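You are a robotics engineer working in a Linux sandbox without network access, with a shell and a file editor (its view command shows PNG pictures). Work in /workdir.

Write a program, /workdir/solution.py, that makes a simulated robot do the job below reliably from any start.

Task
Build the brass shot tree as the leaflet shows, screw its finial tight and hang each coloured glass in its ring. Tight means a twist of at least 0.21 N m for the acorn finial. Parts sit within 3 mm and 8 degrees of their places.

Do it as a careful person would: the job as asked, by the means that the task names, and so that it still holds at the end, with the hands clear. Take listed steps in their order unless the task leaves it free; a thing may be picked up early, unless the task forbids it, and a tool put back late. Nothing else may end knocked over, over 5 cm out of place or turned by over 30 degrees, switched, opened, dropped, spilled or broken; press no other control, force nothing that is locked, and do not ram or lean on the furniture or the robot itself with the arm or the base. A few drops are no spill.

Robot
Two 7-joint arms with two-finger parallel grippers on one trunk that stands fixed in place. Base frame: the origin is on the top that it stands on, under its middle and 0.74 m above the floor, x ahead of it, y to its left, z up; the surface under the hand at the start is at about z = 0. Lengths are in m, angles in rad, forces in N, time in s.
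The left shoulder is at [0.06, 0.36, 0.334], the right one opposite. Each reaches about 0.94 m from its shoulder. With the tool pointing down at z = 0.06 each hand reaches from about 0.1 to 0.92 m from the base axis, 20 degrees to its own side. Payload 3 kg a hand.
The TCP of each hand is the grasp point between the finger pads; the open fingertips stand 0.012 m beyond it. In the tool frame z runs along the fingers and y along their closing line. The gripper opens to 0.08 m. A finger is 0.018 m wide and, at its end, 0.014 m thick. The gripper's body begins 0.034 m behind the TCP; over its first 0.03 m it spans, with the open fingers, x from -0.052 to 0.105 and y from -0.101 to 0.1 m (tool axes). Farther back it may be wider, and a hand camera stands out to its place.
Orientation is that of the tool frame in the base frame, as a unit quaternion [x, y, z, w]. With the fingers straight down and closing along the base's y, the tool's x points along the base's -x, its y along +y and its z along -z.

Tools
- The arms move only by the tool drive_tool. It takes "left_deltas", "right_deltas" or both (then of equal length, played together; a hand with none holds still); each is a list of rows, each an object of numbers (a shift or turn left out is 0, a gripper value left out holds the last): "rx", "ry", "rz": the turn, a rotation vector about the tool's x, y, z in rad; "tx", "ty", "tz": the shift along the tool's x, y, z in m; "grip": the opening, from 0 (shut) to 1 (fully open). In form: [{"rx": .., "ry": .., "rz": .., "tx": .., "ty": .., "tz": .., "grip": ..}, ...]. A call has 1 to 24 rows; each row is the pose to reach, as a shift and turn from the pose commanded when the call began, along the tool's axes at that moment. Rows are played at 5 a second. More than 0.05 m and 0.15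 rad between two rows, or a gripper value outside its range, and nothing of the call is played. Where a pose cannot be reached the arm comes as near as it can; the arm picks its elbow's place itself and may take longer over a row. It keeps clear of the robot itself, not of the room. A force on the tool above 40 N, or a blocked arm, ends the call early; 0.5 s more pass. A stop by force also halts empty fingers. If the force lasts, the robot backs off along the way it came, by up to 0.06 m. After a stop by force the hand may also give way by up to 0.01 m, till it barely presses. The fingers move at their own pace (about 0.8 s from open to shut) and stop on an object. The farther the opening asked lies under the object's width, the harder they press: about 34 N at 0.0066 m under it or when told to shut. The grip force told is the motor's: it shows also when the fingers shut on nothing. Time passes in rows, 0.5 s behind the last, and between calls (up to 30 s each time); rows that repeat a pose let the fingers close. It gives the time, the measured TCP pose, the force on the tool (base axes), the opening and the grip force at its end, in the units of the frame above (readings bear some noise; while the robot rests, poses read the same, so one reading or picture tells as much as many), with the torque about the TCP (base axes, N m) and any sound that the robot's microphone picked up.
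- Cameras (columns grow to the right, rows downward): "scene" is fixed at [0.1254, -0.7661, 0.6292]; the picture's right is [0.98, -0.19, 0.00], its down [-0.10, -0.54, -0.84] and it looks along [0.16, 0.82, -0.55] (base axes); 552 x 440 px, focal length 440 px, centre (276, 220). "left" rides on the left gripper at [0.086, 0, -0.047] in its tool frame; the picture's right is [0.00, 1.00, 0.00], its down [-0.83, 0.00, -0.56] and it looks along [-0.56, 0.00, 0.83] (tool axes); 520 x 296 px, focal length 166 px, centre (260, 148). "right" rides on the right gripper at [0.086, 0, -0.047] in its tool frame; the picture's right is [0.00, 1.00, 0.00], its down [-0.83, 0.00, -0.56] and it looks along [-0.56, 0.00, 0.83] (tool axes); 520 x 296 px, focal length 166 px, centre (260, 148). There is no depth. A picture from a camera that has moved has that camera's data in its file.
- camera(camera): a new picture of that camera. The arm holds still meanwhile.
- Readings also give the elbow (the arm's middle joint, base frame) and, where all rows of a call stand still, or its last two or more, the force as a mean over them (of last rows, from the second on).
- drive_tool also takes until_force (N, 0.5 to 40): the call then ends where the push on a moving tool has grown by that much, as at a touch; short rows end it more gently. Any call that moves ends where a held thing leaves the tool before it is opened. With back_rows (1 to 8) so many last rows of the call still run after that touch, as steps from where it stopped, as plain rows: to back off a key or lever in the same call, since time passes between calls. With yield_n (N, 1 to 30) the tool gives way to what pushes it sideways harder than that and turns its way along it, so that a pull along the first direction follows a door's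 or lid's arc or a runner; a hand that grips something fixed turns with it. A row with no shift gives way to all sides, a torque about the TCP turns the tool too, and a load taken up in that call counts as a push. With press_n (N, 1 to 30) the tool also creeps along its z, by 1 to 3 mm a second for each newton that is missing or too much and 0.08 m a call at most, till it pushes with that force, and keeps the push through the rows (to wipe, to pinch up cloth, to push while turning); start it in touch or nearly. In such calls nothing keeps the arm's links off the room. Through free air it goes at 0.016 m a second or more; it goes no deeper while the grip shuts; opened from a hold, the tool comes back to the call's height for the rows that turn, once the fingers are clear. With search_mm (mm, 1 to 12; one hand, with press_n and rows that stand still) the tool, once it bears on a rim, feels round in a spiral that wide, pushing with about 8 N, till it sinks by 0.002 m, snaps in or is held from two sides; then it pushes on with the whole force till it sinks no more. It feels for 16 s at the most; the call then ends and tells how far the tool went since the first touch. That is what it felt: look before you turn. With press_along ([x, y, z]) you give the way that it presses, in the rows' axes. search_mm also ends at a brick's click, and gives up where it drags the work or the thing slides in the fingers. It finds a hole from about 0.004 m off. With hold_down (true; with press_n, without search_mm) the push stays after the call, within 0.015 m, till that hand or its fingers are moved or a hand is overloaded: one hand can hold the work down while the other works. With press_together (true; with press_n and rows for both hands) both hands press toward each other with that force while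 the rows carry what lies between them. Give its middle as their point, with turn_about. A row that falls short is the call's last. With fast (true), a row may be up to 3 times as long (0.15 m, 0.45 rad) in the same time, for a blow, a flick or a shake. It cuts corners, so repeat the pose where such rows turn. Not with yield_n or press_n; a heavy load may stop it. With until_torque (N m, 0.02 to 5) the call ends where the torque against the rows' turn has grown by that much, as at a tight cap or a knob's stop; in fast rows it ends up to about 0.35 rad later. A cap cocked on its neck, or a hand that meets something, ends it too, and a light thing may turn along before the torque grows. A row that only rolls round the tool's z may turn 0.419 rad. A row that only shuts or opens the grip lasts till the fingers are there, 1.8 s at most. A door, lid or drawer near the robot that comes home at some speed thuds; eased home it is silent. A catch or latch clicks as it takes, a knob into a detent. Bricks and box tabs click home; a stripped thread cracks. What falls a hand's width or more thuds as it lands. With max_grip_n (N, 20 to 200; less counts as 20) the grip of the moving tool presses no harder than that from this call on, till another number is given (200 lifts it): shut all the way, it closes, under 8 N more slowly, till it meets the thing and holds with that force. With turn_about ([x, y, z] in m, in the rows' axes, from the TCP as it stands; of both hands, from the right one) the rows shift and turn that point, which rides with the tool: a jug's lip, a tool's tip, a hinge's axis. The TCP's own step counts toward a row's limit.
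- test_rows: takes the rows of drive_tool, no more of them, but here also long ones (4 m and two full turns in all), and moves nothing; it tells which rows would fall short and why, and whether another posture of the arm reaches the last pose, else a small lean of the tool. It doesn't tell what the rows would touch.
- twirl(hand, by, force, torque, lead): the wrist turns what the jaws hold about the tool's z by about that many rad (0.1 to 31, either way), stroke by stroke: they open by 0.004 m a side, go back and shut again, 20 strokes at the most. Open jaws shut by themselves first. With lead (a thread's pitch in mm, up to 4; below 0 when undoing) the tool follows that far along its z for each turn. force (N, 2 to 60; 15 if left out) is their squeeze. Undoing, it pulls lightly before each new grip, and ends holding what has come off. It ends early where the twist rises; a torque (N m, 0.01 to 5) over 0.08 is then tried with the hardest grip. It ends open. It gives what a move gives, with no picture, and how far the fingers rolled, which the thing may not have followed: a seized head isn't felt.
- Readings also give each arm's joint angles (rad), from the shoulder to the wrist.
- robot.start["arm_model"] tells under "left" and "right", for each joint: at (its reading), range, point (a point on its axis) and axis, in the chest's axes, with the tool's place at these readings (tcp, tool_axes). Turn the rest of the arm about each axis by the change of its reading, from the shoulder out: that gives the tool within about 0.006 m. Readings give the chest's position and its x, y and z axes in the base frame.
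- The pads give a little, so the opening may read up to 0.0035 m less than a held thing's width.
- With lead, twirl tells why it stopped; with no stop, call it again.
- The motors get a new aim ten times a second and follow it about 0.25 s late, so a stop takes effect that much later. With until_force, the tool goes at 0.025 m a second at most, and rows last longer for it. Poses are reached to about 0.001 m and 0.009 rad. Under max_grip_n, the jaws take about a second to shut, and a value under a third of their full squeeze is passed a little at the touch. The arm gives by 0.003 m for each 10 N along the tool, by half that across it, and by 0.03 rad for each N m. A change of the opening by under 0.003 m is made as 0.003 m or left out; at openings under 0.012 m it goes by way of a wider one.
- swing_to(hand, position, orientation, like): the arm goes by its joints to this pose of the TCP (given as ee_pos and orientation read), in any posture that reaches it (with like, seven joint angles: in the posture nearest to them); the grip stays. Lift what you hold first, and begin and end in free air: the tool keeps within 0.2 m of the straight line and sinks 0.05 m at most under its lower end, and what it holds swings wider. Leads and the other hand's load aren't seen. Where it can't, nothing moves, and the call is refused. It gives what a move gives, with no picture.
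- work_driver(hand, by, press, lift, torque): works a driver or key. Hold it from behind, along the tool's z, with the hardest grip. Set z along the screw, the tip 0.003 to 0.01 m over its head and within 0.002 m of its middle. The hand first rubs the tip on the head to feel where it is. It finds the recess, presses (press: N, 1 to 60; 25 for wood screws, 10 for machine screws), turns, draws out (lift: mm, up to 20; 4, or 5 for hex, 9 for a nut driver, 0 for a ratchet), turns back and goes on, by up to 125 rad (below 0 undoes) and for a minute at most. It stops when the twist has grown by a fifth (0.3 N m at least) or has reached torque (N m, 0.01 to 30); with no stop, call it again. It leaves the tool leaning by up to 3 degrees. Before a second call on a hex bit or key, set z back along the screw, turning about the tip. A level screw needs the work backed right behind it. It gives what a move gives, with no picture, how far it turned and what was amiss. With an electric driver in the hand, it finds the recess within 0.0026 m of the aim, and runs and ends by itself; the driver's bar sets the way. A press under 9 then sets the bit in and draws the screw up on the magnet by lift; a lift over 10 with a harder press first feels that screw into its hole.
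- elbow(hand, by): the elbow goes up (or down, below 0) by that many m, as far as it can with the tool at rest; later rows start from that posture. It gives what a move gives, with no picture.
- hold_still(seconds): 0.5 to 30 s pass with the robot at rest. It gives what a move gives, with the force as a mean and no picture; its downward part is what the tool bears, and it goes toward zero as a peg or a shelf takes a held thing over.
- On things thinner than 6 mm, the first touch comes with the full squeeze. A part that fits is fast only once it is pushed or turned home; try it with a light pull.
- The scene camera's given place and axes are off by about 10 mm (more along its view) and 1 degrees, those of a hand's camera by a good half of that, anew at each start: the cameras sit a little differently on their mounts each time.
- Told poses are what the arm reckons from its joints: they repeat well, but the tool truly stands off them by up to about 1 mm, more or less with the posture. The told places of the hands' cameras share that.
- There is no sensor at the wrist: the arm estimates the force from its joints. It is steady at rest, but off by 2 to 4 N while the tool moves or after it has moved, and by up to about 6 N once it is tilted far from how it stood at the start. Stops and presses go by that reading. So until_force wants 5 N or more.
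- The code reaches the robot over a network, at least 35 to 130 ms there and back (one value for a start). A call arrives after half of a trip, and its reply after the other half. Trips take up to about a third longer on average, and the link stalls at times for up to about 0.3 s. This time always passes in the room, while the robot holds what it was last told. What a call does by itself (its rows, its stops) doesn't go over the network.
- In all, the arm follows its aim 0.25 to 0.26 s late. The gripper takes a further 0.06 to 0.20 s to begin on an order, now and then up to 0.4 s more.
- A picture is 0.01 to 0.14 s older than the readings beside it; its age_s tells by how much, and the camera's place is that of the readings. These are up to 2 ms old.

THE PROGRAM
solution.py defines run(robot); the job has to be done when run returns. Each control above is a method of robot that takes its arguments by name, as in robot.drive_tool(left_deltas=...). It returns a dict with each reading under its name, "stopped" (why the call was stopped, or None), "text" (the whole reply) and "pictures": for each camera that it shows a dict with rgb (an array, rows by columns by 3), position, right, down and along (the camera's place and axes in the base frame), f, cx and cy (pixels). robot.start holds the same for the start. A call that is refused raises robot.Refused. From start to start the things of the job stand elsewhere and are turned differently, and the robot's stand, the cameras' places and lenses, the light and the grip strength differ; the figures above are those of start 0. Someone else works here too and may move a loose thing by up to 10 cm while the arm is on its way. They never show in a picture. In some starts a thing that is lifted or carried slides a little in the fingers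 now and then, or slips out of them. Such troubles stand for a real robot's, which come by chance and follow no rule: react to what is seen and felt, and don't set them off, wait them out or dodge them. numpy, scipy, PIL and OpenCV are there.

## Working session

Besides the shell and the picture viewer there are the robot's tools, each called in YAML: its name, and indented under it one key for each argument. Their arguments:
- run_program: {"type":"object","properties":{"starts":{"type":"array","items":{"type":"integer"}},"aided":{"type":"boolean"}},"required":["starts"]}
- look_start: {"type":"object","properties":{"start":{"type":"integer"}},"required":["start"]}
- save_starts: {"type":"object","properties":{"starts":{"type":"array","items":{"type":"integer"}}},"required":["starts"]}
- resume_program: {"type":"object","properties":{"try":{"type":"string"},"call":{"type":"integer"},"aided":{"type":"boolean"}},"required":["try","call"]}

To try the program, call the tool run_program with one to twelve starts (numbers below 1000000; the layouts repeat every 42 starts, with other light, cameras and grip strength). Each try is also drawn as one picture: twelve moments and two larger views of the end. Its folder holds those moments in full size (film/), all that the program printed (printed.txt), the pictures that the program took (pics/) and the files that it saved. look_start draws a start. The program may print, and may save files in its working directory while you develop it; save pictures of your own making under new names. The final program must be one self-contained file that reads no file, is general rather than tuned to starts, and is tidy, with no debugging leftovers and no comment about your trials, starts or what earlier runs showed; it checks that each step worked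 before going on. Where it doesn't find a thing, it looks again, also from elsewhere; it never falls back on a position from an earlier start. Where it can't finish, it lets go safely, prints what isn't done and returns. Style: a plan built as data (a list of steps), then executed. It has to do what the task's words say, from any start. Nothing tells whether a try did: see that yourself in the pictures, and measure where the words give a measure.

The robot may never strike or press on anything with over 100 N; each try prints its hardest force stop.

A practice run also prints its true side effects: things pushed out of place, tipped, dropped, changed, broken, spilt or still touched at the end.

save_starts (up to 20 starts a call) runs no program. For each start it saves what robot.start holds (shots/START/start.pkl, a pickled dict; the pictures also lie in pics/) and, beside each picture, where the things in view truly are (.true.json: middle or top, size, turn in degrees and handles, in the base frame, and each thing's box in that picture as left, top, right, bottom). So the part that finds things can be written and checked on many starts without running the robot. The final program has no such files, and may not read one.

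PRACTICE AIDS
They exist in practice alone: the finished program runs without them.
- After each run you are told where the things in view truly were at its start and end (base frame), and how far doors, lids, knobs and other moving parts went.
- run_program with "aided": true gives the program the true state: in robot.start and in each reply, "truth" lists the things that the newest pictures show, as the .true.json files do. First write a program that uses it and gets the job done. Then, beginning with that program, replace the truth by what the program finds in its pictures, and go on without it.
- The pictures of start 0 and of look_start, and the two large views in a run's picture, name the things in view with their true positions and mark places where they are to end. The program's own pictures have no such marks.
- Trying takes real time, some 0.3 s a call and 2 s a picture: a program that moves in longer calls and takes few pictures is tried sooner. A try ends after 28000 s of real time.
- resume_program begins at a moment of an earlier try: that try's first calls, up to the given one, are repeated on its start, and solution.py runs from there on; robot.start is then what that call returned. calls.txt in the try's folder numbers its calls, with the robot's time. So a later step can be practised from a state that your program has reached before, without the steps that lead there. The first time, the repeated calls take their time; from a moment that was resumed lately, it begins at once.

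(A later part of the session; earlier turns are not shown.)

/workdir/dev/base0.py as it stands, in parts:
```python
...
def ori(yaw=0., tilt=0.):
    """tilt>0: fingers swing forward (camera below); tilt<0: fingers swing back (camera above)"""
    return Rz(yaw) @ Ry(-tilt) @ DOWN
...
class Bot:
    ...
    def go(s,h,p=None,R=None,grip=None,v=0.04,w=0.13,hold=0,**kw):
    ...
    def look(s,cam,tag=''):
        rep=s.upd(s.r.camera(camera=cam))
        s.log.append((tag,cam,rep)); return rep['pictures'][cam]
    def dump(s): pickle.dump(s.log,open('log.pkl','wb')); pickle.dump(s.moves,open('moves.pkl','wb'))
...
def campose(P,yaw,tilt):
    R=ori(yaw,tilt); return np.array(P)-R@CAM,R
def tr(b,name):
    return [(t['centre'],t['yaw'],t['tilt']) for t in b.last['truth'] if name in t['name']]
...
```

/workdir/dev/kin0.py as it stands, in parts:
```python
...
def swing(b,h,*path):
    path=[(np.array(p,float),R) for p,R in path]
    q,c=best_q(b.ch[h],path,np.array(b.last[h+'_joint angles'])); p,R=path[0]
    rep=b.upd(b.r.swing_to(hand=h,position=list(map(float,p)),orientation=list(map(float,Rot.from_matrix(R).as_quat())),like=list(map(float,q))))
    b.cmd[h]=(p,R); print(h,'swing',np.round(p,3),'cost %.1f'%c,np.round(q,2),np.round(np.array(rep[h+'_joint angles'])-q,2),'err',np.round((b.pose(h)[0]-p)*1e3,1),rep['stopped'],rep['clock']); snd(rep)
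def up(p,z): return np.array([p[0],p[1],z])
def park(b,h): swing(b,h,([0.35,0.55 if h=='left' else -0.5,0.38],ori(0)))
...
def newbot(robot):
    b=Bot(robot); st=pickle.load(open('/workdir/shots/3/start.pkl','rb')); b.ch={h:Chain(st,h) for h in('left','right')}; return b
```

```bash
cd /workdir; ls; ls dev runs; wc -l dev/*.py; cat dev/util.py dev/base0.py dev/kin0.py
```

```text
dev
pics
runs
shots
solution.py
start0
v
dev:
ba0.py
base0.py
e1.py
e2.py
e3.py
e4.py
e5.py
e6.py
e7.py
kin0.py
lay.py
show.py
util.py

runs:
004_start3
005_start3
006_start3
007_start3
008_start3
009_start3
010_start3
011_start3
   48 dev/ba0.py
   50 dev/base0.py
   27 dev/e1.py
   27 dev/e2.py
   19 dev/e3.py
   17 dev/e4.py
   22 dev/e5.py
   38 dev/e6.py
   18 dev/e7.py
   60 dev/kin0.py
   20 dev/lay.py
   14 dev/show.py
   41 dev/util.py
  401 total
import pickle, json, numpy as np, cv2
def load(s): return pickle.load(open(f'/workdir/shots/{s}/start.pkl','rb'))
def truth(s):
    out=[]
    for c in ('scene','left','right'):
        for t in json.load(open(f'/workdir/shots/{s}/pics/000_{c}.true.json'))['things']:
            if not any(o['name']==t['name'] and o['centre']==t['centre'] for o in out): out.append(t)
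    return out
def save(name,rgb,scale=1):
    if scale!=1: rgb=cv2.resize(rgb,None,fx=scale,fy=scale,interpolation=cv2.INTER_CUBIC)
    cv2.imwrite('/workdir/v/'+name,rgb[...,::-1])
def grid(ims,n):
    ims=list(ims)
    h=max(i.shape[0] for i in ims); w=max(i.shape[1] for i in ims)
    ims=[np.pad(i,((0,h-i.shape[0]),(0,w-i.shape[1]),(0,0))) for i in ims]
    while len(ims)%n: ims.append(np.zeros_like(ims[0]))
    return np.vstack([np.hstack(ims[i:i+n]) for i in range(0,len(ims),n)])
from scipy.spatial.transform import Rotation as Rot
def camof(p,x=None):
    R=np.column_stack([p['right'],p['down'],p['along']]); U,_,V=np.linalg.svd(R); R=U@V; C=np.array(p['position'])
    if x is not None: x=np.array(x); C=C+R@x[:3]; R=R@Rot.from_rotvec(x[3:6]).as_matrix()
    return C,R
def proj(p,X,x=None):
    C,R=camof(p,x); q=(np.asarray(X)-C)@R
    return np.stack([p['cx']+p['f']*q[...,0]/q[...,2],p['cy']+p['f']*q[...,1]/q[...,2]],-1)
def rect(p,O,ex,ey,w,h,res,x=None,gridmm=5,gain=1.0):
    u=np.arange(w[0],w[1],res); v=np.arange(h[1],h[0],-res)
    X=np.array(O)+u[None,:,None]*np.array(ex)+v[:,None,None]*np.array(ey)
    q=(proj(p,X,x)-0.5).astype(np.float32)
    im=cv2.remap(p['rgb'],q[...,0],q[...,1],cv2.INTER_CUBIC); im=np.clip(im*gain,0,255).astype(np.uint8)
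    if gridmm:
        ov=im.copy()
        for g in range(int(np.ceil(w[0]*1e3/gridmm)),int(w[1]*1e3/gridmm)+1):
            c=int(round((g*gridmm/1e3-w[0])/res)); cv2.line(ov,(c,0),(c,im.shape[0]),(0,255,255),1); cv2.putText(im,str(g*gridmm),(c-8,im.shape[0]-4),0,0.35,(255,255,255),1)
        for g in range(int(np.ceil(h[0]*1e3/gridmm)),int(h[1]*1e3/gridmm)+1):
            c=int(round((h[1]-g*gridmm/1e3)/res)); cv2.line(ov,(0,c),(im.shape[1],c),(0,255,255),1); cv2.putText(im,str(g*gridmm),(2,c+3),0,0.35,(255,255,255),1)
        im=cv2.addWeighted(im,0.75,ov,0.25,0)
    return im
def side(p,O,w,h,res,x=None,**k):
    C,R=camof(p,x); d=np.array(O)-C; d[2]=0; d/=np.linalg.norm(d)
    return rect(p,O,[d[1],-d[0],0],[0,0,1],w,h,res,x,**k)
import numpy as np, cv2, pickle, os, time
from scipy.spatial.transform import Rotation as Rot
DOWN = np.diag([-1., 1., -1.])
def Rz(a): return Rot.from_rotvec([0,0,a]).as_matrix()
def Ry(a): return Rot.from_rotvec([0,a,0]).as_matrix()
def ori(yaw=0., tilt=0.):
    """tilt>0: fingers swing forward (camera below); tilt<0: fingers swing back (camera above)"""
    return Rz(yaw) @ Ry(-tilt) @ DOWN
CAM = np.array([0.086,0,-0.047])
class Bot:
    def __init__(s, robot):
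        s.r=robot; s.last=dict(robot.start); s.log=[]; s.moves=[]
        s.cmd={h:s.pose(h) for h in ('left','right')}
    def upd(s,rep):
        s.last.update(rep); s.moves.append({k:v for k,v in s.last.items() if k not in('pictures','truth','arm_model')}); return rep
    def pose(s,h):
        return np.array(s.last[h+'_ee_pos']), Rot.from_quat(s.last[h+'_orientation']).as_matrix()
    def go(s,h,p=None,R=None,grip=None,v=0.04,w=0.13,hold=0,**kw):
        p0,R0=s.cmd[h]
        p=p0 if p is None else np.array(p,float); R=R0 if R is None else R
        rv=Rot.from_matrix(R0.T@R).as_rotvec()
        n=int(max(1,np.ceil(np.linalg.norm(p-p0)/v),np.ceil(np.linalg.norm(rv)/w)))
        way=[(p0+(p-p0)*k/n,R0@Rot.from_rotvec(rv*k/n).as_matrix()) for k in range(1,n+1)]+[(p,R)]*hold
        for i in range(0,len(way),24):
            pc,Rc=s.cmd[h]; rows=[]
            for pk,Rk in way[i:i+24]:
                t=Rc.T@(pk-pc); r=Rot.from_matrix(Rc.T@Rk).as_rotvec()
                row=dict(zip(('tx','ty','tz','rx','ry','rz'),map(float,[*t,*r])))
                if grip is not None: row['grip']=float(grip/0.08)
                rows.append(row)
            rep=s.upd(s.r.drive_tool(**{h+'_deltas':rows},**kw))
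            s.cmd[h]=way[i:i+24][-1]
            if rep['stopped'] or np.linalg.norm(s.pose(h)[0]-s.cmd[h][0])>0.004:
                s.cmd[h]=s.pose(h); break
        pm,Rm=s.pose(h)
        print(h,'go',np.round(p,4),'err mm',np.round((pm-p)*1e3,1),'deg',np.round(np.degrees(Rot.from_matrix(Rm@R.T).as_rotvec()),2),'F',rep[h+'_contact_force'],'gap',rep[h+'_finger_gap'],rep[h+'_finger_force'],'stop',str(rep['stopped'])[:70],'t',rep['clock'])
        snd(rep); return rep
    def look(s,cam,tag=''):
        rep=s.upd(s.r.camera(camera=cam))
        s.log.append((tag,cam,rep)); return rep['pictures'][cam]
    def dump(s): pickle.dump(s.log,open('log.pkl','wb')); pickle.dump(s.moves,open('moves.pkl','wb'))
def find(robot,name):
    return [t for t in robot.start['truth'] if t['name']==name]
def campose(P,yaw,tilt):
    R=ori(yaw,tilt); return np.array(P)-R@CAM,R
def tr(b,name):
    return [(t['centre'],t['yaw'],t['tilt']) for t in b.last['truth'] if name in t['name']]
def snd(rep):
    ex=[l for l in rep['text'].split('\n') if not l.startswith(('left_','right_','chest','clock','left joints','right joints'))]
    if ex: print('   >>',ex)
import numpy as np
from scipy.spatial.transform import Rotation as Rot
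def skew(a): return np.array([[0,-a[2],a[1]],[a[2],0,-a[0]],[-a[1],a[0],0]])
class Chain:
    def __init__(s,start,hand):
        m=start['arm_model'][hand]; o=np.array(start['chest position'])
        s.at=np.array(m['at']); s.lo,s.hi=np.array(m['range']).T
        s.point=np.array(m['point'])+o; s.axis=np.array(m['axis']); s.axis/=np.linalg.norm(s.axis,axis=1)[:,None]
        s.tcp=np.array(m['tcp'])+o; s.R0=Rot.from_matrix(np.array(m['tool_axes']).T).as_matrix()
        s.K=np.array([skew(a) for a in s.axis]); s.K2=s.K@s.K
    def links(s,q):
        d=q-s.at; n=len(q); R=np.tile(np.eye(3),(n,1,1)); t=np.zeros((n,3)); Rs=[];ts=[]
        for j in range(7):
            E=np.eye(3)+np.sin(d[:,j])[:,None,None]*s.K[j]+(1-np.cos(d[:,j]))[:,None,None]*s.K2[j]
            Rn=R@E; t=t+(R-Rn)@s.point[j]; R=Rn; Rs.append(R); ts.append(t)
        return np.stack(Rs,1),np.stack(ts,1)
    def fk(s,q):
        R,t=s.links(q); p=R[:,6]@s.tcp+t[:,6]
        ax=np.einsum('njab,jb->nja',R,s.axis); pt=np.einsum('njab,jb->nja',R,s.point)+t
        J=np.concatenate([np.cross(ax,p[:,None]-pt),ax],2).transpose(0,2,1)
        return p,R[:,6]@s.R0,J
    def step(s,q,p,R,it=3,lam=1e-4):
        for _ in range(it):
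            pc,Rc,J=s.fk(q)
            e=np.concatenate([p-pc,Rot.from_matrix(R@Rc.transpose(0,2,1)).as_rotvec()],1)
            dq=(J.transpose(0,2,1)@np.linalg.solve(J@J.transpose(0,2,1)+lam*np.eye(6),e[...,None]))[...,0]
            dq*=np.minimum(1,0.4/np.abs(dq).max(1,keepdims=True).clip(1e-9))
            q=np.clip(q+dq,s.lo,s.hi)
        return q
REST=np.array([0,-0.3,0,2.2,0,1.2,-0.5]); WQ=np.array([.3,.3,1,.3,.5,.3,.1])
def best_q(ch,path,near=None,n=80):
    """path: list of (p,R); returns q at path[0] such that whole path is followed with margin"""
    rng=np.random.default_rng(1)
    q=np.clip(REST+rng.normal(size=(n,7))*[1,.6,.8,.4,.9,.6,1.5],ch.lo+.1,ch.hi-.1)
    p,R=path[0]; q=ch.step(q,p[None],R[None],40,1e-3); q0=q.copy(); cost=np.zeros(n)
    prev=path[0]
    for p,R in path:
        rv=Rot.from_matrix(prev[1].T@R).as_rotvec()
        for k in np.linspace(0,1,8):
            pk=prev[0]+(p-prev[0])*k; Rk=prev[1]@Rot.from_rotvec(rv*k).as_matrix()
            q=ch.step(q,pk[None],Rk[None]); pc,Rc,_=ch.fk(q)
            bad=(np.linalg.norm(pc-pk,axis=1)>1e-3)|(np.abs(Rc-Rk).max((1,2))>5e-3)
            m=np.minimum(q-ch.lo,ch.hi-q).min(1)
            cost=np.maximum(cost,bad*1e3+((q-REST)**2*WQ).sum(1)+30*np.clip(0.3-m,0,1))
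        prev=(p,R)
    if near is not None: cost+=0.1*((q0-near)**2).sum(1)
    i=cost.argmin(); return q0[i],cost[i]
def swing(b,h,*path):
    path=[(np.array(p,float),R) for p,R in path]
    q,c=best_q(b.ch[h],path,np.array(b.last[h+'_joint angles'])); p,R=path[0]
    rep=b.upd(b.r.swing_to(hand=h,position=list(map(float,p)),orientation=list(map(float,Rot.from_matrix(R).as_quat())),like=list(map(float,q))))
    b.cmd[h]=(p,R); print(h,'swing',np.round(p,3),'cost %.1f'%c,np.round(q,2),np.round(np.array(rep[h+'_joint angles'])-q,2),'err',np.round((b.pose(h)[0]-p)*1e3,1),rep['stopped'],rep['clock']); snd(rep)
def up(p,z): return np.array([p[0],p[1],z])
def park(b,h): swing(b,h,([0.35,0.55 if h=='left' else -0.5,0.38],ori(0)))
def pick(b,h,p,R,gap,z):
    swing(b,h,(up(p,0.3),R),(up(p,z),R))
    b.go(h,up(p,0.1),grip=gap); b.look(h,'hover')
    b.go(h,up(p,z)); b.go(h,grip=0,hold=1); b.look(h,'held'); b.go(h,up(p,0.31)); b.look(h,'lifted')
def newbot(robot):
    b=Bot(robot); st=pickle.load(open('/workdir/shots/3/start.pkl','rb')); b.ch={h:Chain(st,h) for h in('left','right')}; return b
```

View /workdir/start0/pics/000_scene.png

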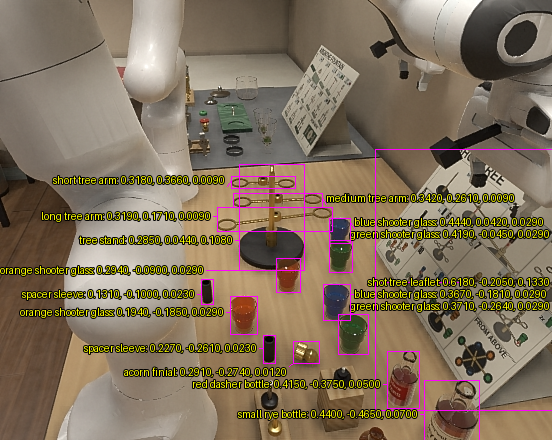

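```bash
cd /workdir/dev; cat lay.py show.py e6.py e7.py; ls ../v | head -80; cat ../shots/3/pics/000_right.true.json | head -60
```

```text
from util import *
def draw(s):
    im=np.full((260,400,3),255,np.uint8); k=300
    P=lambda x,y:(int(230-y*k),int(230-x*k))
    for y in (.36,-.36): cv2.circle(im,P(.06,y),int(.09*k),(150,150,150),1)
    cv2.circle(im,P(0,0),3,(0,0,0),-1)
    for t in truth(s):
        x,y,_=t['centre']; n=t['name']; a=np.radians(t['yaw'])
        col={'gre':(0,160,0),'ora':(255,120,0),'blu':(0,0,255),'spa':(0,0,0),'aco':(200,0,200),'tre':(90,90,90)}.get(n[:3],(180,140,0) if 'arm' in n else (255,0,0))
        if 'arm' in n or 'leaflet' in n:
            b=cv2.boxPoints(((x,y),(t['size'][0],t['size'][1]),t['yaw']))
            cv2.polylines(im,[np.array([P(*p) for p in b])],True,col,1)
        else:
            cv2.circle(im,P(x,y),int(t['size'][0]/2*k),col,-1 if n[:3]!='tre' else 1)
            if n[:3] in('tre','aco'): cv2.line(im,P(x,y),P(x+.06*np.cos(a),y+.06*np.sin(a)),col,1)
    cv2.putText(im,str(s),(5,20),0,0.7,(255,0,0),2); cv2.rectangle(im,(0,0),(399,259),(0,0,0),1)
    return im
if __name__=='__main__':
    save('lay0.png',grid([draw(s) for s in range(24)],4)); save('lay1.png',grid([draw(s) for s in range(24,44)],4))
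    print([ [t['yaw'] for t in truth(s) if t['name']=='tree stand'][0] for s in range(44)])
import sys
from util import *
run=sys.argv[1]; import glob
d=glob.glob(f'../runs/{run}*')[0]
L=pickle.load(open(d+'/log.pkl','rb'))
idx=eval(sys.argv[2]) if len(sys.argv)>2 else range(len(L))
n=int(sys.argv[3]) if len(sys.argv)>3 else 3
sc=float(sys.argv[4]) if len(sys.argv)>4 else 1
ims=[]
for i in idx:
    t,c,r=L[i]; p=r['pictures'][c] if 'pictures' in r else r; im=p['rgb'].copy()
    if c!='scene' and p['down'][2]>0: im=im[::-1,::-1].copy()
    cv2.putText(im,f'{i} {c} {t}',(4,14),0,0.45,(255,255,0),1); ims.append(im)
save('a.png',grid(ims,n),sc)
def up(p,z): return np.array([p[0],p[1],z])
def park(b,h): swing(b,h,([0.35,0.55 if h=='left' else -0.5,0.38],ori(0)))
def pick(b,h,p,R,gap,z):
    swing(b,h,(up(p,0.3),R),(up(p,z),R))
    b.go(h,up(p,0.1),grip=gap); b.look(h,'hover')
    b.go(h,up(p,z)); b.go(h,grip=0,hold=1); b.look(h,'held'); b.go(h,up(p,0.31)); b.look(h,'lifted')
def run(robot):
    b=Bot(robot); b.ch={h:Chain(robot.start,h) for h in('left','right')}
    st=find(robot,'tree stand')[0]; S=np.array(st['centre']); sy=np.radians(st['yaw'])
    park(b,'left')
    a=find(robot,'long tree arm')[0]; ay=np.radians(a['yaw'])
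    pick(b,'right',a['centre'],ori(ay),0.045,0.019)
    R=ori(sy+np.pi)
    swing(b,'right',(up(S,0.31),R),(up(S,0.186),R))
    b.go('right',up(S,0.24)); print(tr(b,'long'))
    b.go('right',up(S,0.187),v=0.003,until_force=6); b.look('right'); print(tr(b,'long'))
    zb=tr(b,'long')[0][0][2]-0.009
    u=-np.array([np.cos(sy),np.sin(sy),0]); best=[]
    for az in range(-90,91,30):
        for tilt in (45,55,65):
            Rb=Rz(np.radians(az))@ori(sy+np.pi,-np.radians(tilt))
            d=Rb[:,2].copy(); d[2]=0; d/=np.linalg.norm(d)
            P=up(S,zb-0.014)+u*0.1265-d*0.024
            path=[(P-d*0.04+[0,0,0.12],Rb),(P-d*0.04,Rb),(P,Rb),(up(P,0.06),Rb)]
            q,c=best_q(b.ch['left'],path); best.append((c,az,tilt,path)); print(az,tilt,round(c,1),np.round(q,2))
    c,az,tilt,path=min(best,key=lambda t:t[0]+abs(t[1])/30)
    print(az,tilt)
    b.go('left',grip=0.0,hold=1)
    swing(b,'left',*path); b.look('scene')
    b.go('left',*path[1]); b.look('left'); b.go('left',*path[2],v=0.005,until_force=5); b.look('left'); b.look('scene');print(tr(b,'long'))
    b.go('right',grip=0.04,hold=2); b.look('left'); print(tr(b,'long'))
    b.go('right',up(S,0.32))
    for z in (0.13,0.09,0.06,0.045):
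        b.go('left',up(path[2][0],z),v=0.008); b.look('left'); print(tr(b,'long'))
    d=path[2][0]-path[1][0]
    b.go('left',b.cmd['left'][0]-d); b.go('left',up(b.cmd['left'][0],0.3)); b.look('scene');print(tr(b,'long'),tr(b,'stand'))
    park(b,'left')
    b.dump()
def run(robot):
    b=newbot(robot)
    S=np.array([0.279,-0.005,0]); sy=np.radians(-84)
    def put(h,R,z0,name):
        swing(b,h,(up(S,0.31),R),(up(S,0.186),R))
        b.go(h,up(S,z0)); b.look(h,'above'); print(tr(b,name))
        b.go(h,up(S,0.187),v=0.004,until_force=6); b.look(h,'on'); print(tr(b,name))
        b.go(h,grip=0.04,hold=2); b.go(h,up(S,0.32)); b.look(h,'after'); print(tr(b,name))
    b.go('right',up(S,0.36))
    pick(b,'right',[0.363,-0.126],ori(0.3),0.04,0.044); put('right',ori(1.0),0.27,'sleeve')
    park(b,'right'); b.go('left',grip=0.05)
    pick(b,'left',[0.336,0.209],ori(0),0.045,0.019); put('left',ori(sy+np.pi/3),0.245,'medium')
    pick(b,'left',[0.056,0.06],ori(-1.57-0.4+np.pi/2+0.4-1.57+1.57),0.035,0.046) if False else None
    pick(b,'left',[0.056,0.06],ori(np.radians(-150)) ,0.035,0.046) if False else None
    for yaw in range(-180,180,30):
        R=ori(np.radians(yaw)); p=np.array([0.056,0.06,0.046])
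        print(yaw,[round(best_q(b.ch[h],[(up(p,0.3),R),(p,R)])[1],1) for h in('left','right')])
    b.dump()
a.png
b.png
g0.png
g18.png
g27.png
g36.png
g9.png
lay0.png
lay1.png
s0.png
s3.png
{"time_s": 0.0, "things": [{"name": "tree stand", "centre": [0.279, -0.005, 0.108], "size": [0.15, 0.15, 0.216], "yaw": -84.0, "tilt": 0, "foot_top_z": [0.0, 0.216]}, {"name": "long tree arm", "centre": [0.379, 0.133, 0.009], "size": [0.302, 0.049, 0.018], "yaw": -2.0, "tilt": 0, "foot_top_z": [0.0, 0.018], "box": [405, 0, 448, 65]}, {"name": "spacer sleeve", "centre": [0.056, 0.06, 0.023], "size": [0.021, 0.02, 0.046], "yaw": 155.0, "tilt": 0, "foot_top_z": [0.0, 0.046]}, {"name": "green shooter glass", "centre": [0.453, 0.02, 0.029], "size": [0.048, 0.048, 0.058], "yaw": -34.0, "tilt": 0, "foot_top_z": [0.0, 0.058], "box": [366, 0, 412, 35]}, {"name": "green shooter glass", "centre": [0.459, -0.157, 0.029], "size": [0.048, 0.048, 0.058], "yaw": 46.0, "tilt": 0, "foot_top_z": [0.0, 0.058], "box": [268, 4, 298, 41]}, {"name": "medium tree arm", "centre": [0.335, 0.205, 0.009], "size": [0.244, 0.049, 0.018], "yaw": 0.0, "tilt": 0, "foot_top_z": [0.0, 0.018], "box": [466, 0, 502, 22]}, {"name": "spacer sleeve", "centre": [0.363, -0.126, 0.023], "size": [0.021, 0.02, 0.046], "yaw": -109.0, "tilt": 0, "foot_top_z": [0.0, 0.046]}, {"name": "orange shooter glass", "centre": [0.377, -0.305, 0.029], "size": [0.048, 0.048, 0.058], "yaw": -46.0, "tilt": 0, "foot_top_z": [0.0, 0.058]}, {"name": "orange shooter glass", "centre": [0.321, -0.186, 0.029], "size": [0.048, 0.048, 0.058], "yaw": -157.0, "tilt": 0, "foot_top_z": [0.0, 0.058]}, {"name": "short tree arm", "centre": [0.349, 0.344, 0.009], "size": [0.186, 0.049, 0.018], "yaw": 139.0, "tilt": 0, "foot_top_z": [0.0, 0.018]}, {"name": "blue shooter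 glass", "centre": [0.46, -0.262, 0.029], "size": [0.048, 0.048, 0.058], "yaw": 106.0, "tilt": 0, "foot_top_z": [0.0, 0.058], "box": [204, 6, 235, 42]}, {"name": "blue shooter glass", "centre": [0.111, -0.136, 0.029], "size": [0.048, 0.048, 0.058], "yaw": 131.0, "tilt": 0, "foot_top_z": [0.0, 0.058]}, {"name": "acorn finial", "centre": [0.151, 0.05, 0.012], "size": [0.028, 0.028, 0.042], "yaw": 57.0, "tilt": 101, "foot_top_z": [-0.009, 0.033]}, {"name": "shot tree leaflet", "centre": [0.624, -0.16, 0.133], "size": [0.42, 0.193, 0.265], "yaw": -90.0, "tilt": 0, "foot_top_z": [0.0, 0.265], "box": [130, 64, 447, 220]}, {"name": "absinthe glass", "centre": [0.37, 0.545, 0.053], "size": [0.062, 0.06, 0.105], "yaw": -90.0, "tilt": 0, "foot_top_z": [0.0, 0.105]}, {"name": "red dasher bottle", "centre": [0.415, -0.425, 0.05], "size": [0.038, 0.038, 0.1], "yaw": -90.0, "tilt": 0, "foot_top_z": [0.0, 0.1], "box": [100, 0, 141, 10]}]}
```

View /workdir/v/lay0.png

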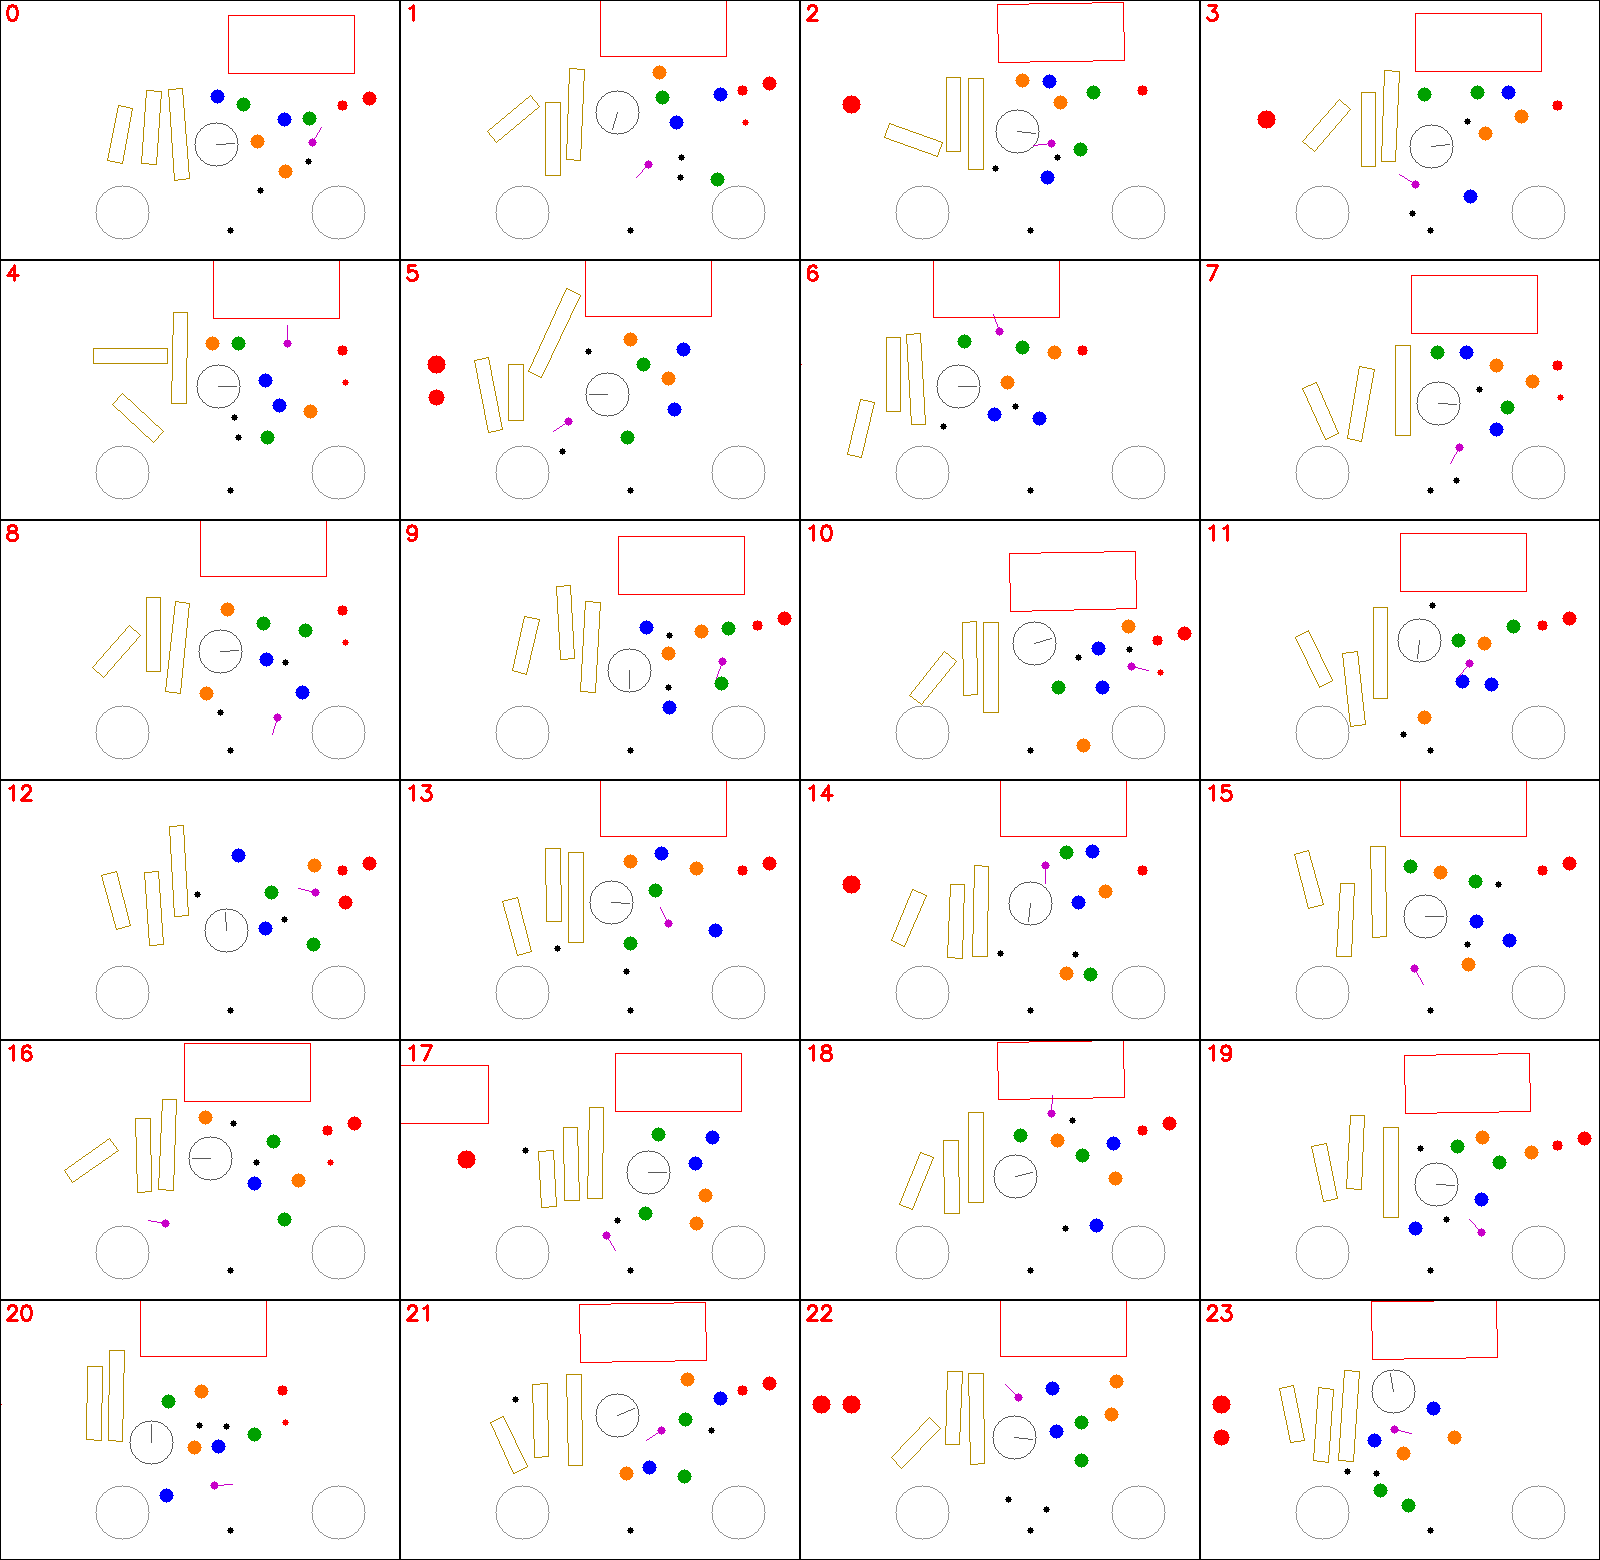

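View /workdir/v/lay1.png

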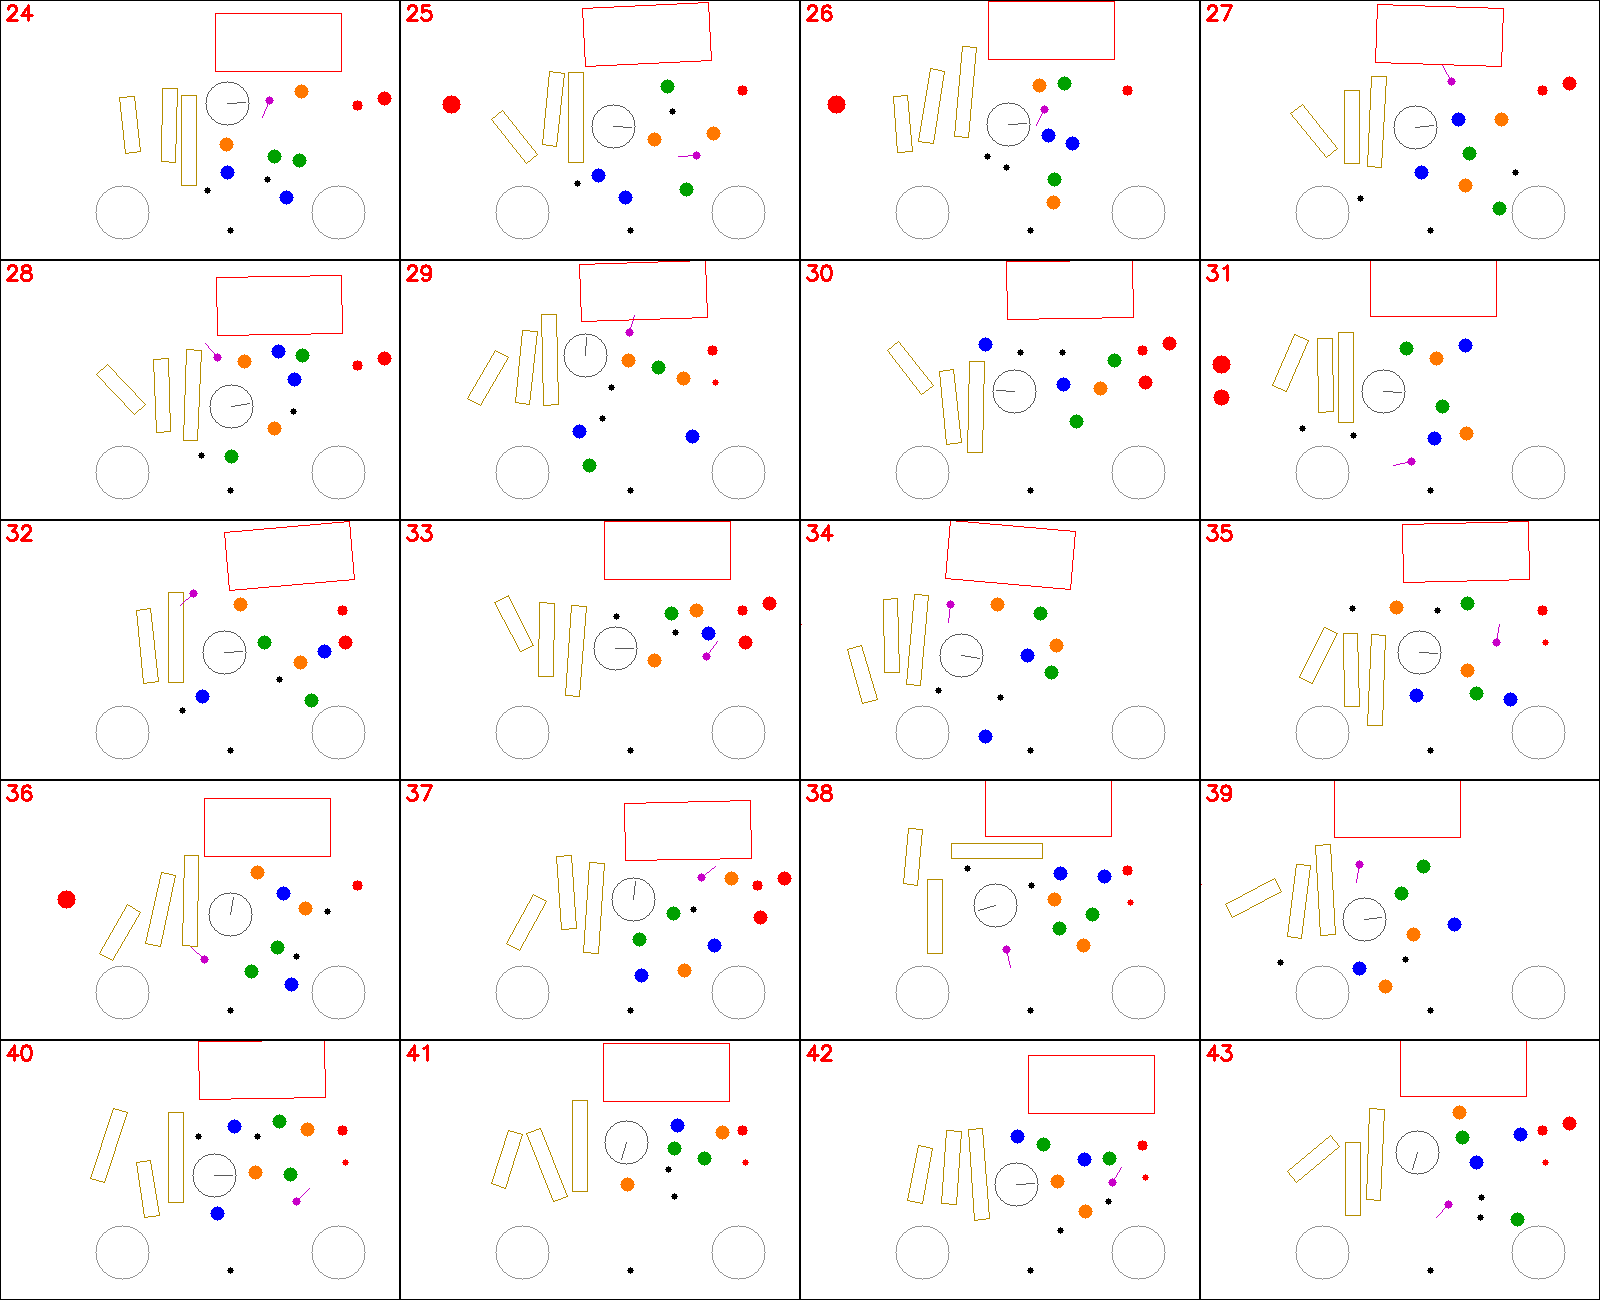

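```bash
cd /workdir/runs/011_start3; ls . pics | head -40; cut -c1-160 calls.txt | tail -40; tail -30 printed.txt | cut -c1-250
```

```text
.:
calls.txt
film
film.png
log.pkl
moves.pkl
pics
printed.txt
solution.py

pics:
049_right.json
049_right.png
052_right.json
052_right.png
055_right.json
055_right.png
058_right.json
058_right.png
061_right.json
061_right.png
064_right.json
064_right.png
071_left.json
071_left.png
074_left.json
074_left.png
077_left.json
077_left.png
080_left.json
080_left.png
083_left.json
083_left.png
086_left.json
086_left.png
32 41.8 s camera
33 42.8 s drive_tool
34 44.7 s drive_tool
35 44.8 s camera
36 47.1 s swing_to
37 48.3 s drive_tool
38 50.6 s swing_to
39 52.2 s drive_tool
40 52.2 s camera
41 53.3 s drive_tool
42 54.7 s drive_tool
43 54.8 s camera
44 56.8 s drive_tool
45 56.8 s camera
46 58.9 s swing_to
47 59.9 s drive_tool
48 60.0 s camera
49 64.8 s drive_tool
50 64.8 s camera
51 66.5 s drive_tool
52 68.6 s drive_tool
53 68.7 s camera
54 71.3 s swing_to
55 72.5 s drive_tool
56 75.0 s swing_to
57 76.6 s drive_tool
58 76.7 s camera
59 78.0 s drive_tool
60 79.4 s drive_tool
61 79.5 s camera
62 81.7 s drive_tool
63 81.8 s camera
64 84.5 s swing_to
65 85.5 s drive_tool
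66 85.6 s camera
67 87.4 s drive_tool
68 87.5 s camera
69 89.1 s drive_tool
70 90.3 s drive_tool
71 90.4 s camera
right go [ 0.279 -0.005  0.32 ] err mm [ 0.1 -0.1 -0.2] deg [ 0.05 -0.1  -0.17] F [1.1, -1.0, 0.2] gap 0.0402 0.1 stop None t 68.6
[([0.056, 0.06, 0.023], 155.0, 0), ([0.278, -0.006, 0.099], -70.0, 0)]
right swing [ 0.35 -0.5   0.38] cost 0.3 [-0.29 -0.77 -0.14  2.62 -0.1   1.28 -0.36] [ 0.01 -0.   -0.01 -0.   -0.    0.    0.  ] err [-0.1 -0.1  0. ] None 71.3
left go [0.3498 0.5502 0.38  ] err mm [ 0.3 -0.2  0.3] deg [ 0.11  0.11 -0.  ] F [-0.6, -0.7, -0.1] gap 0.0499 0.0 stop None t 72.5
left swing [0.336 0.209 0.3  ] cost 8.0 [-0.53 -1.18  0.91  2.74  0.83  1.44 -0.22] [ 0.05  0.05 -0.03  0.01 -0.04 -0.04  0.04] err [-0.7  0.1 -0.3] None 75.0
left go [0.336 0.209 0.1  ] err mm [-0.4 -0.3  0.1] deg [0.   0.34 0.  ] F [1.2, 0.2, 1.6] gap 0.0449 0.1 stop None t 76.6
left go [0.336 0.209 0.019] err mm [-0.2  0.3  0. ] deg [0.   0.23 0.  ] F [-1.8, 0.4, 0.6] gap 0.0449 0.0 stop None t 78.0
left go [0.336 0.209 0.019] err mm [-0.3  0.2 -0.1] deg [0.   0.23 0.  ] F [-1.7, 0.2, 1.0] gap 0.0 13.6 stop None t 79.4
left go [0.336 0.209 0.31 ] err mm [-0.5  0.3  0. ] deg [-0.11  0.11  0.  ] F [-0.4, 0.5, -0.2] gap 0.0 14.2 stop None t 81.7
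left swing [ 0.279 -0.005  0.31 ] cost 0.9 [ 0.66 -0.36  0.36  2.49  0.15  1.    0.49] [-0.01 -0.    0.01  0.    0.    0.   -0.  ] err [-0.2 -0.5 -0.1] None 84.5
left go [ 0.279 -0.005  0.245] err mm [-0.2  0.5  0.1] deg [ 0.09 -0.14 -0.13] F [0.4, 1.1, 1.1] gap 0.0 14.2 stop None t 85.5
[([0.417, 0.185, 0.009], 1.0, 0)]
left go [ 0.279 -0.005  0.187] err mm [-0.3 -0.3 41.3] deg [-0.05 -0.22 -0.13] F [0.3, 1.5, 1.7] gap 0.0 14.4 stop stopped in row 6 (left hand): the force on the tool changed by as much t 87.4
   >> ["stopped in row 6 (left hand): the force on the tool changed by as much as was asked; the commanded pose now lies on the row's line, as far along as the tool got"]
[([0.417, 0.185, 0.009], 1.0, 0)]
left go [ 0.2787 -0.0053  0.2283] err mm [ 0.  -0.1 -0.1] deg [0. 0. 0.] F [0.4, 1.2, 0.8] gap 0.0402 0.2 stop None t 89.1
left go [ 0.279 -0.005  0.32 ] err mm [0.1 0.2 0. ] deg [0. 0. 0.] F [-0.3, 0.9, 0.0] gap 0.0402 0.1 stop None t 90.3
[([0.417, 0.185, 0.009], 1.0, 0)]
-180 [np.float64(9.2), np.float64(1.1)]
-150 [np.float64(9.1), np.float64(1.2)]
-120 [np.float64(8.9), np.float64(1.4)]
-90 [np.float64(8.9), np.float64(1.6)]
-60 [np.float64(8.9), np.float64(5.5)]
-30 [np.float64(8.9), np.float64(5.3)]
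0 [np.float64(9.0), np.float64(1.6)]
30 [np.float64(9.2), np.float64(1.4)]
60 [np.float64(9.4), np.float64(1.2)]
90 [np.float64(11.0), np.float64(1.1)]
120 [np.float64(10.5), np.float64(1.1)]
150 [np.float64(9.5), np.float64(1.1)]
```

```bash
cd /workdir/dev; cat > e8.py <<'EOF'
def near(b,name,p):
    c=[t for t in b.last['truth'] if name in t['name']]
    return min(c,key=lambda t:np.hypot(*(np.array(t['centre'][:2])-p[:2])))
def pick2(b,h,name,p,yaw,gap,z,rel=True):
    p=np.array(p,float); R=ori(yaw)
    swing(b,h,(up(p,0.3),R),(up(p,z),R))
    b.go(h,up(p,0.12),grip=gap); b.look(h,'hover'); t=near(b,name,p)
    for _ in range(3):
        p=np.array(t['centre']); b.go(h,up(p,0.09)); b.look(h,'hover2'); t=near(b,name,p)
        if np.hypot(*(np.array(t['centre'])-p)[:2])<0.002: break
    b.go(h,up(p,z)); b.go(h,grip=0,hold=1); b.look(h,'held'); b.go(h,up(p,0.31)); b.look(h,'lifted')
    return np.radians(near(b,name,p)['yaw'])-yaw
def run(robot):
    b=newbot(robot)
    S=np.array([0.2785,-0.0055,0]); sy=np.radians(-84)
    def put(h,R,z0,name,z1=0.187):
        swing(b,h,(up(S,0.31),R),(up(S,0.186),R))
        b.go(h,up(S,z0)); b.look(h,'above'); print(tr(b,name))
        b.go(h,up(S,z1),v=0.003,until_force=6); b.look(h,'on'); print(tr(b,name))
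        b.go(h,grip=0.04,hold=2); b.go(h,up(S,0.32)); b.look(h,'after'); print(tr(b,name))
    b.go('left',grip=0.05)
    d=pick2(b,'left','medium',[0.336,0.209],0,0.045,0.019); print('d',d); d=(d+np.pi/2)%np.pi-np.pi/2
    put('left',ori(sy+np.pi/3-d),0.245,'medium')
    park(b,'left')
    pick2(b,'right','sleeve',[0.056,0.06],np.radians(90),0.035,0.044); put('right',ori(1.0),0.27,'sleeve',0.19)
    park(b,'right')
    d=pick2(b,'left','short',[0.349,0.344],np.radians(-41),0.045,0.019);d=(d+np.pi/2)%np.pi-np.pi/2
    put('left',ori(sy+2*np.pi/3-d),0.245,'short',0.204)
    park(b,'left')
    p=np.array([0.151,0.05,0])
    for yaw in (90,150,210):
        swing(b,'right',campose(up(p,0.33),np.radians(yaw),np.radians(-20))); b.look('right','fin')
    print(tr(b,''))
    b.dump()
EOF
cat base0.py kin0.py e8.py > ../solution.py
```

```text
(no output)
```

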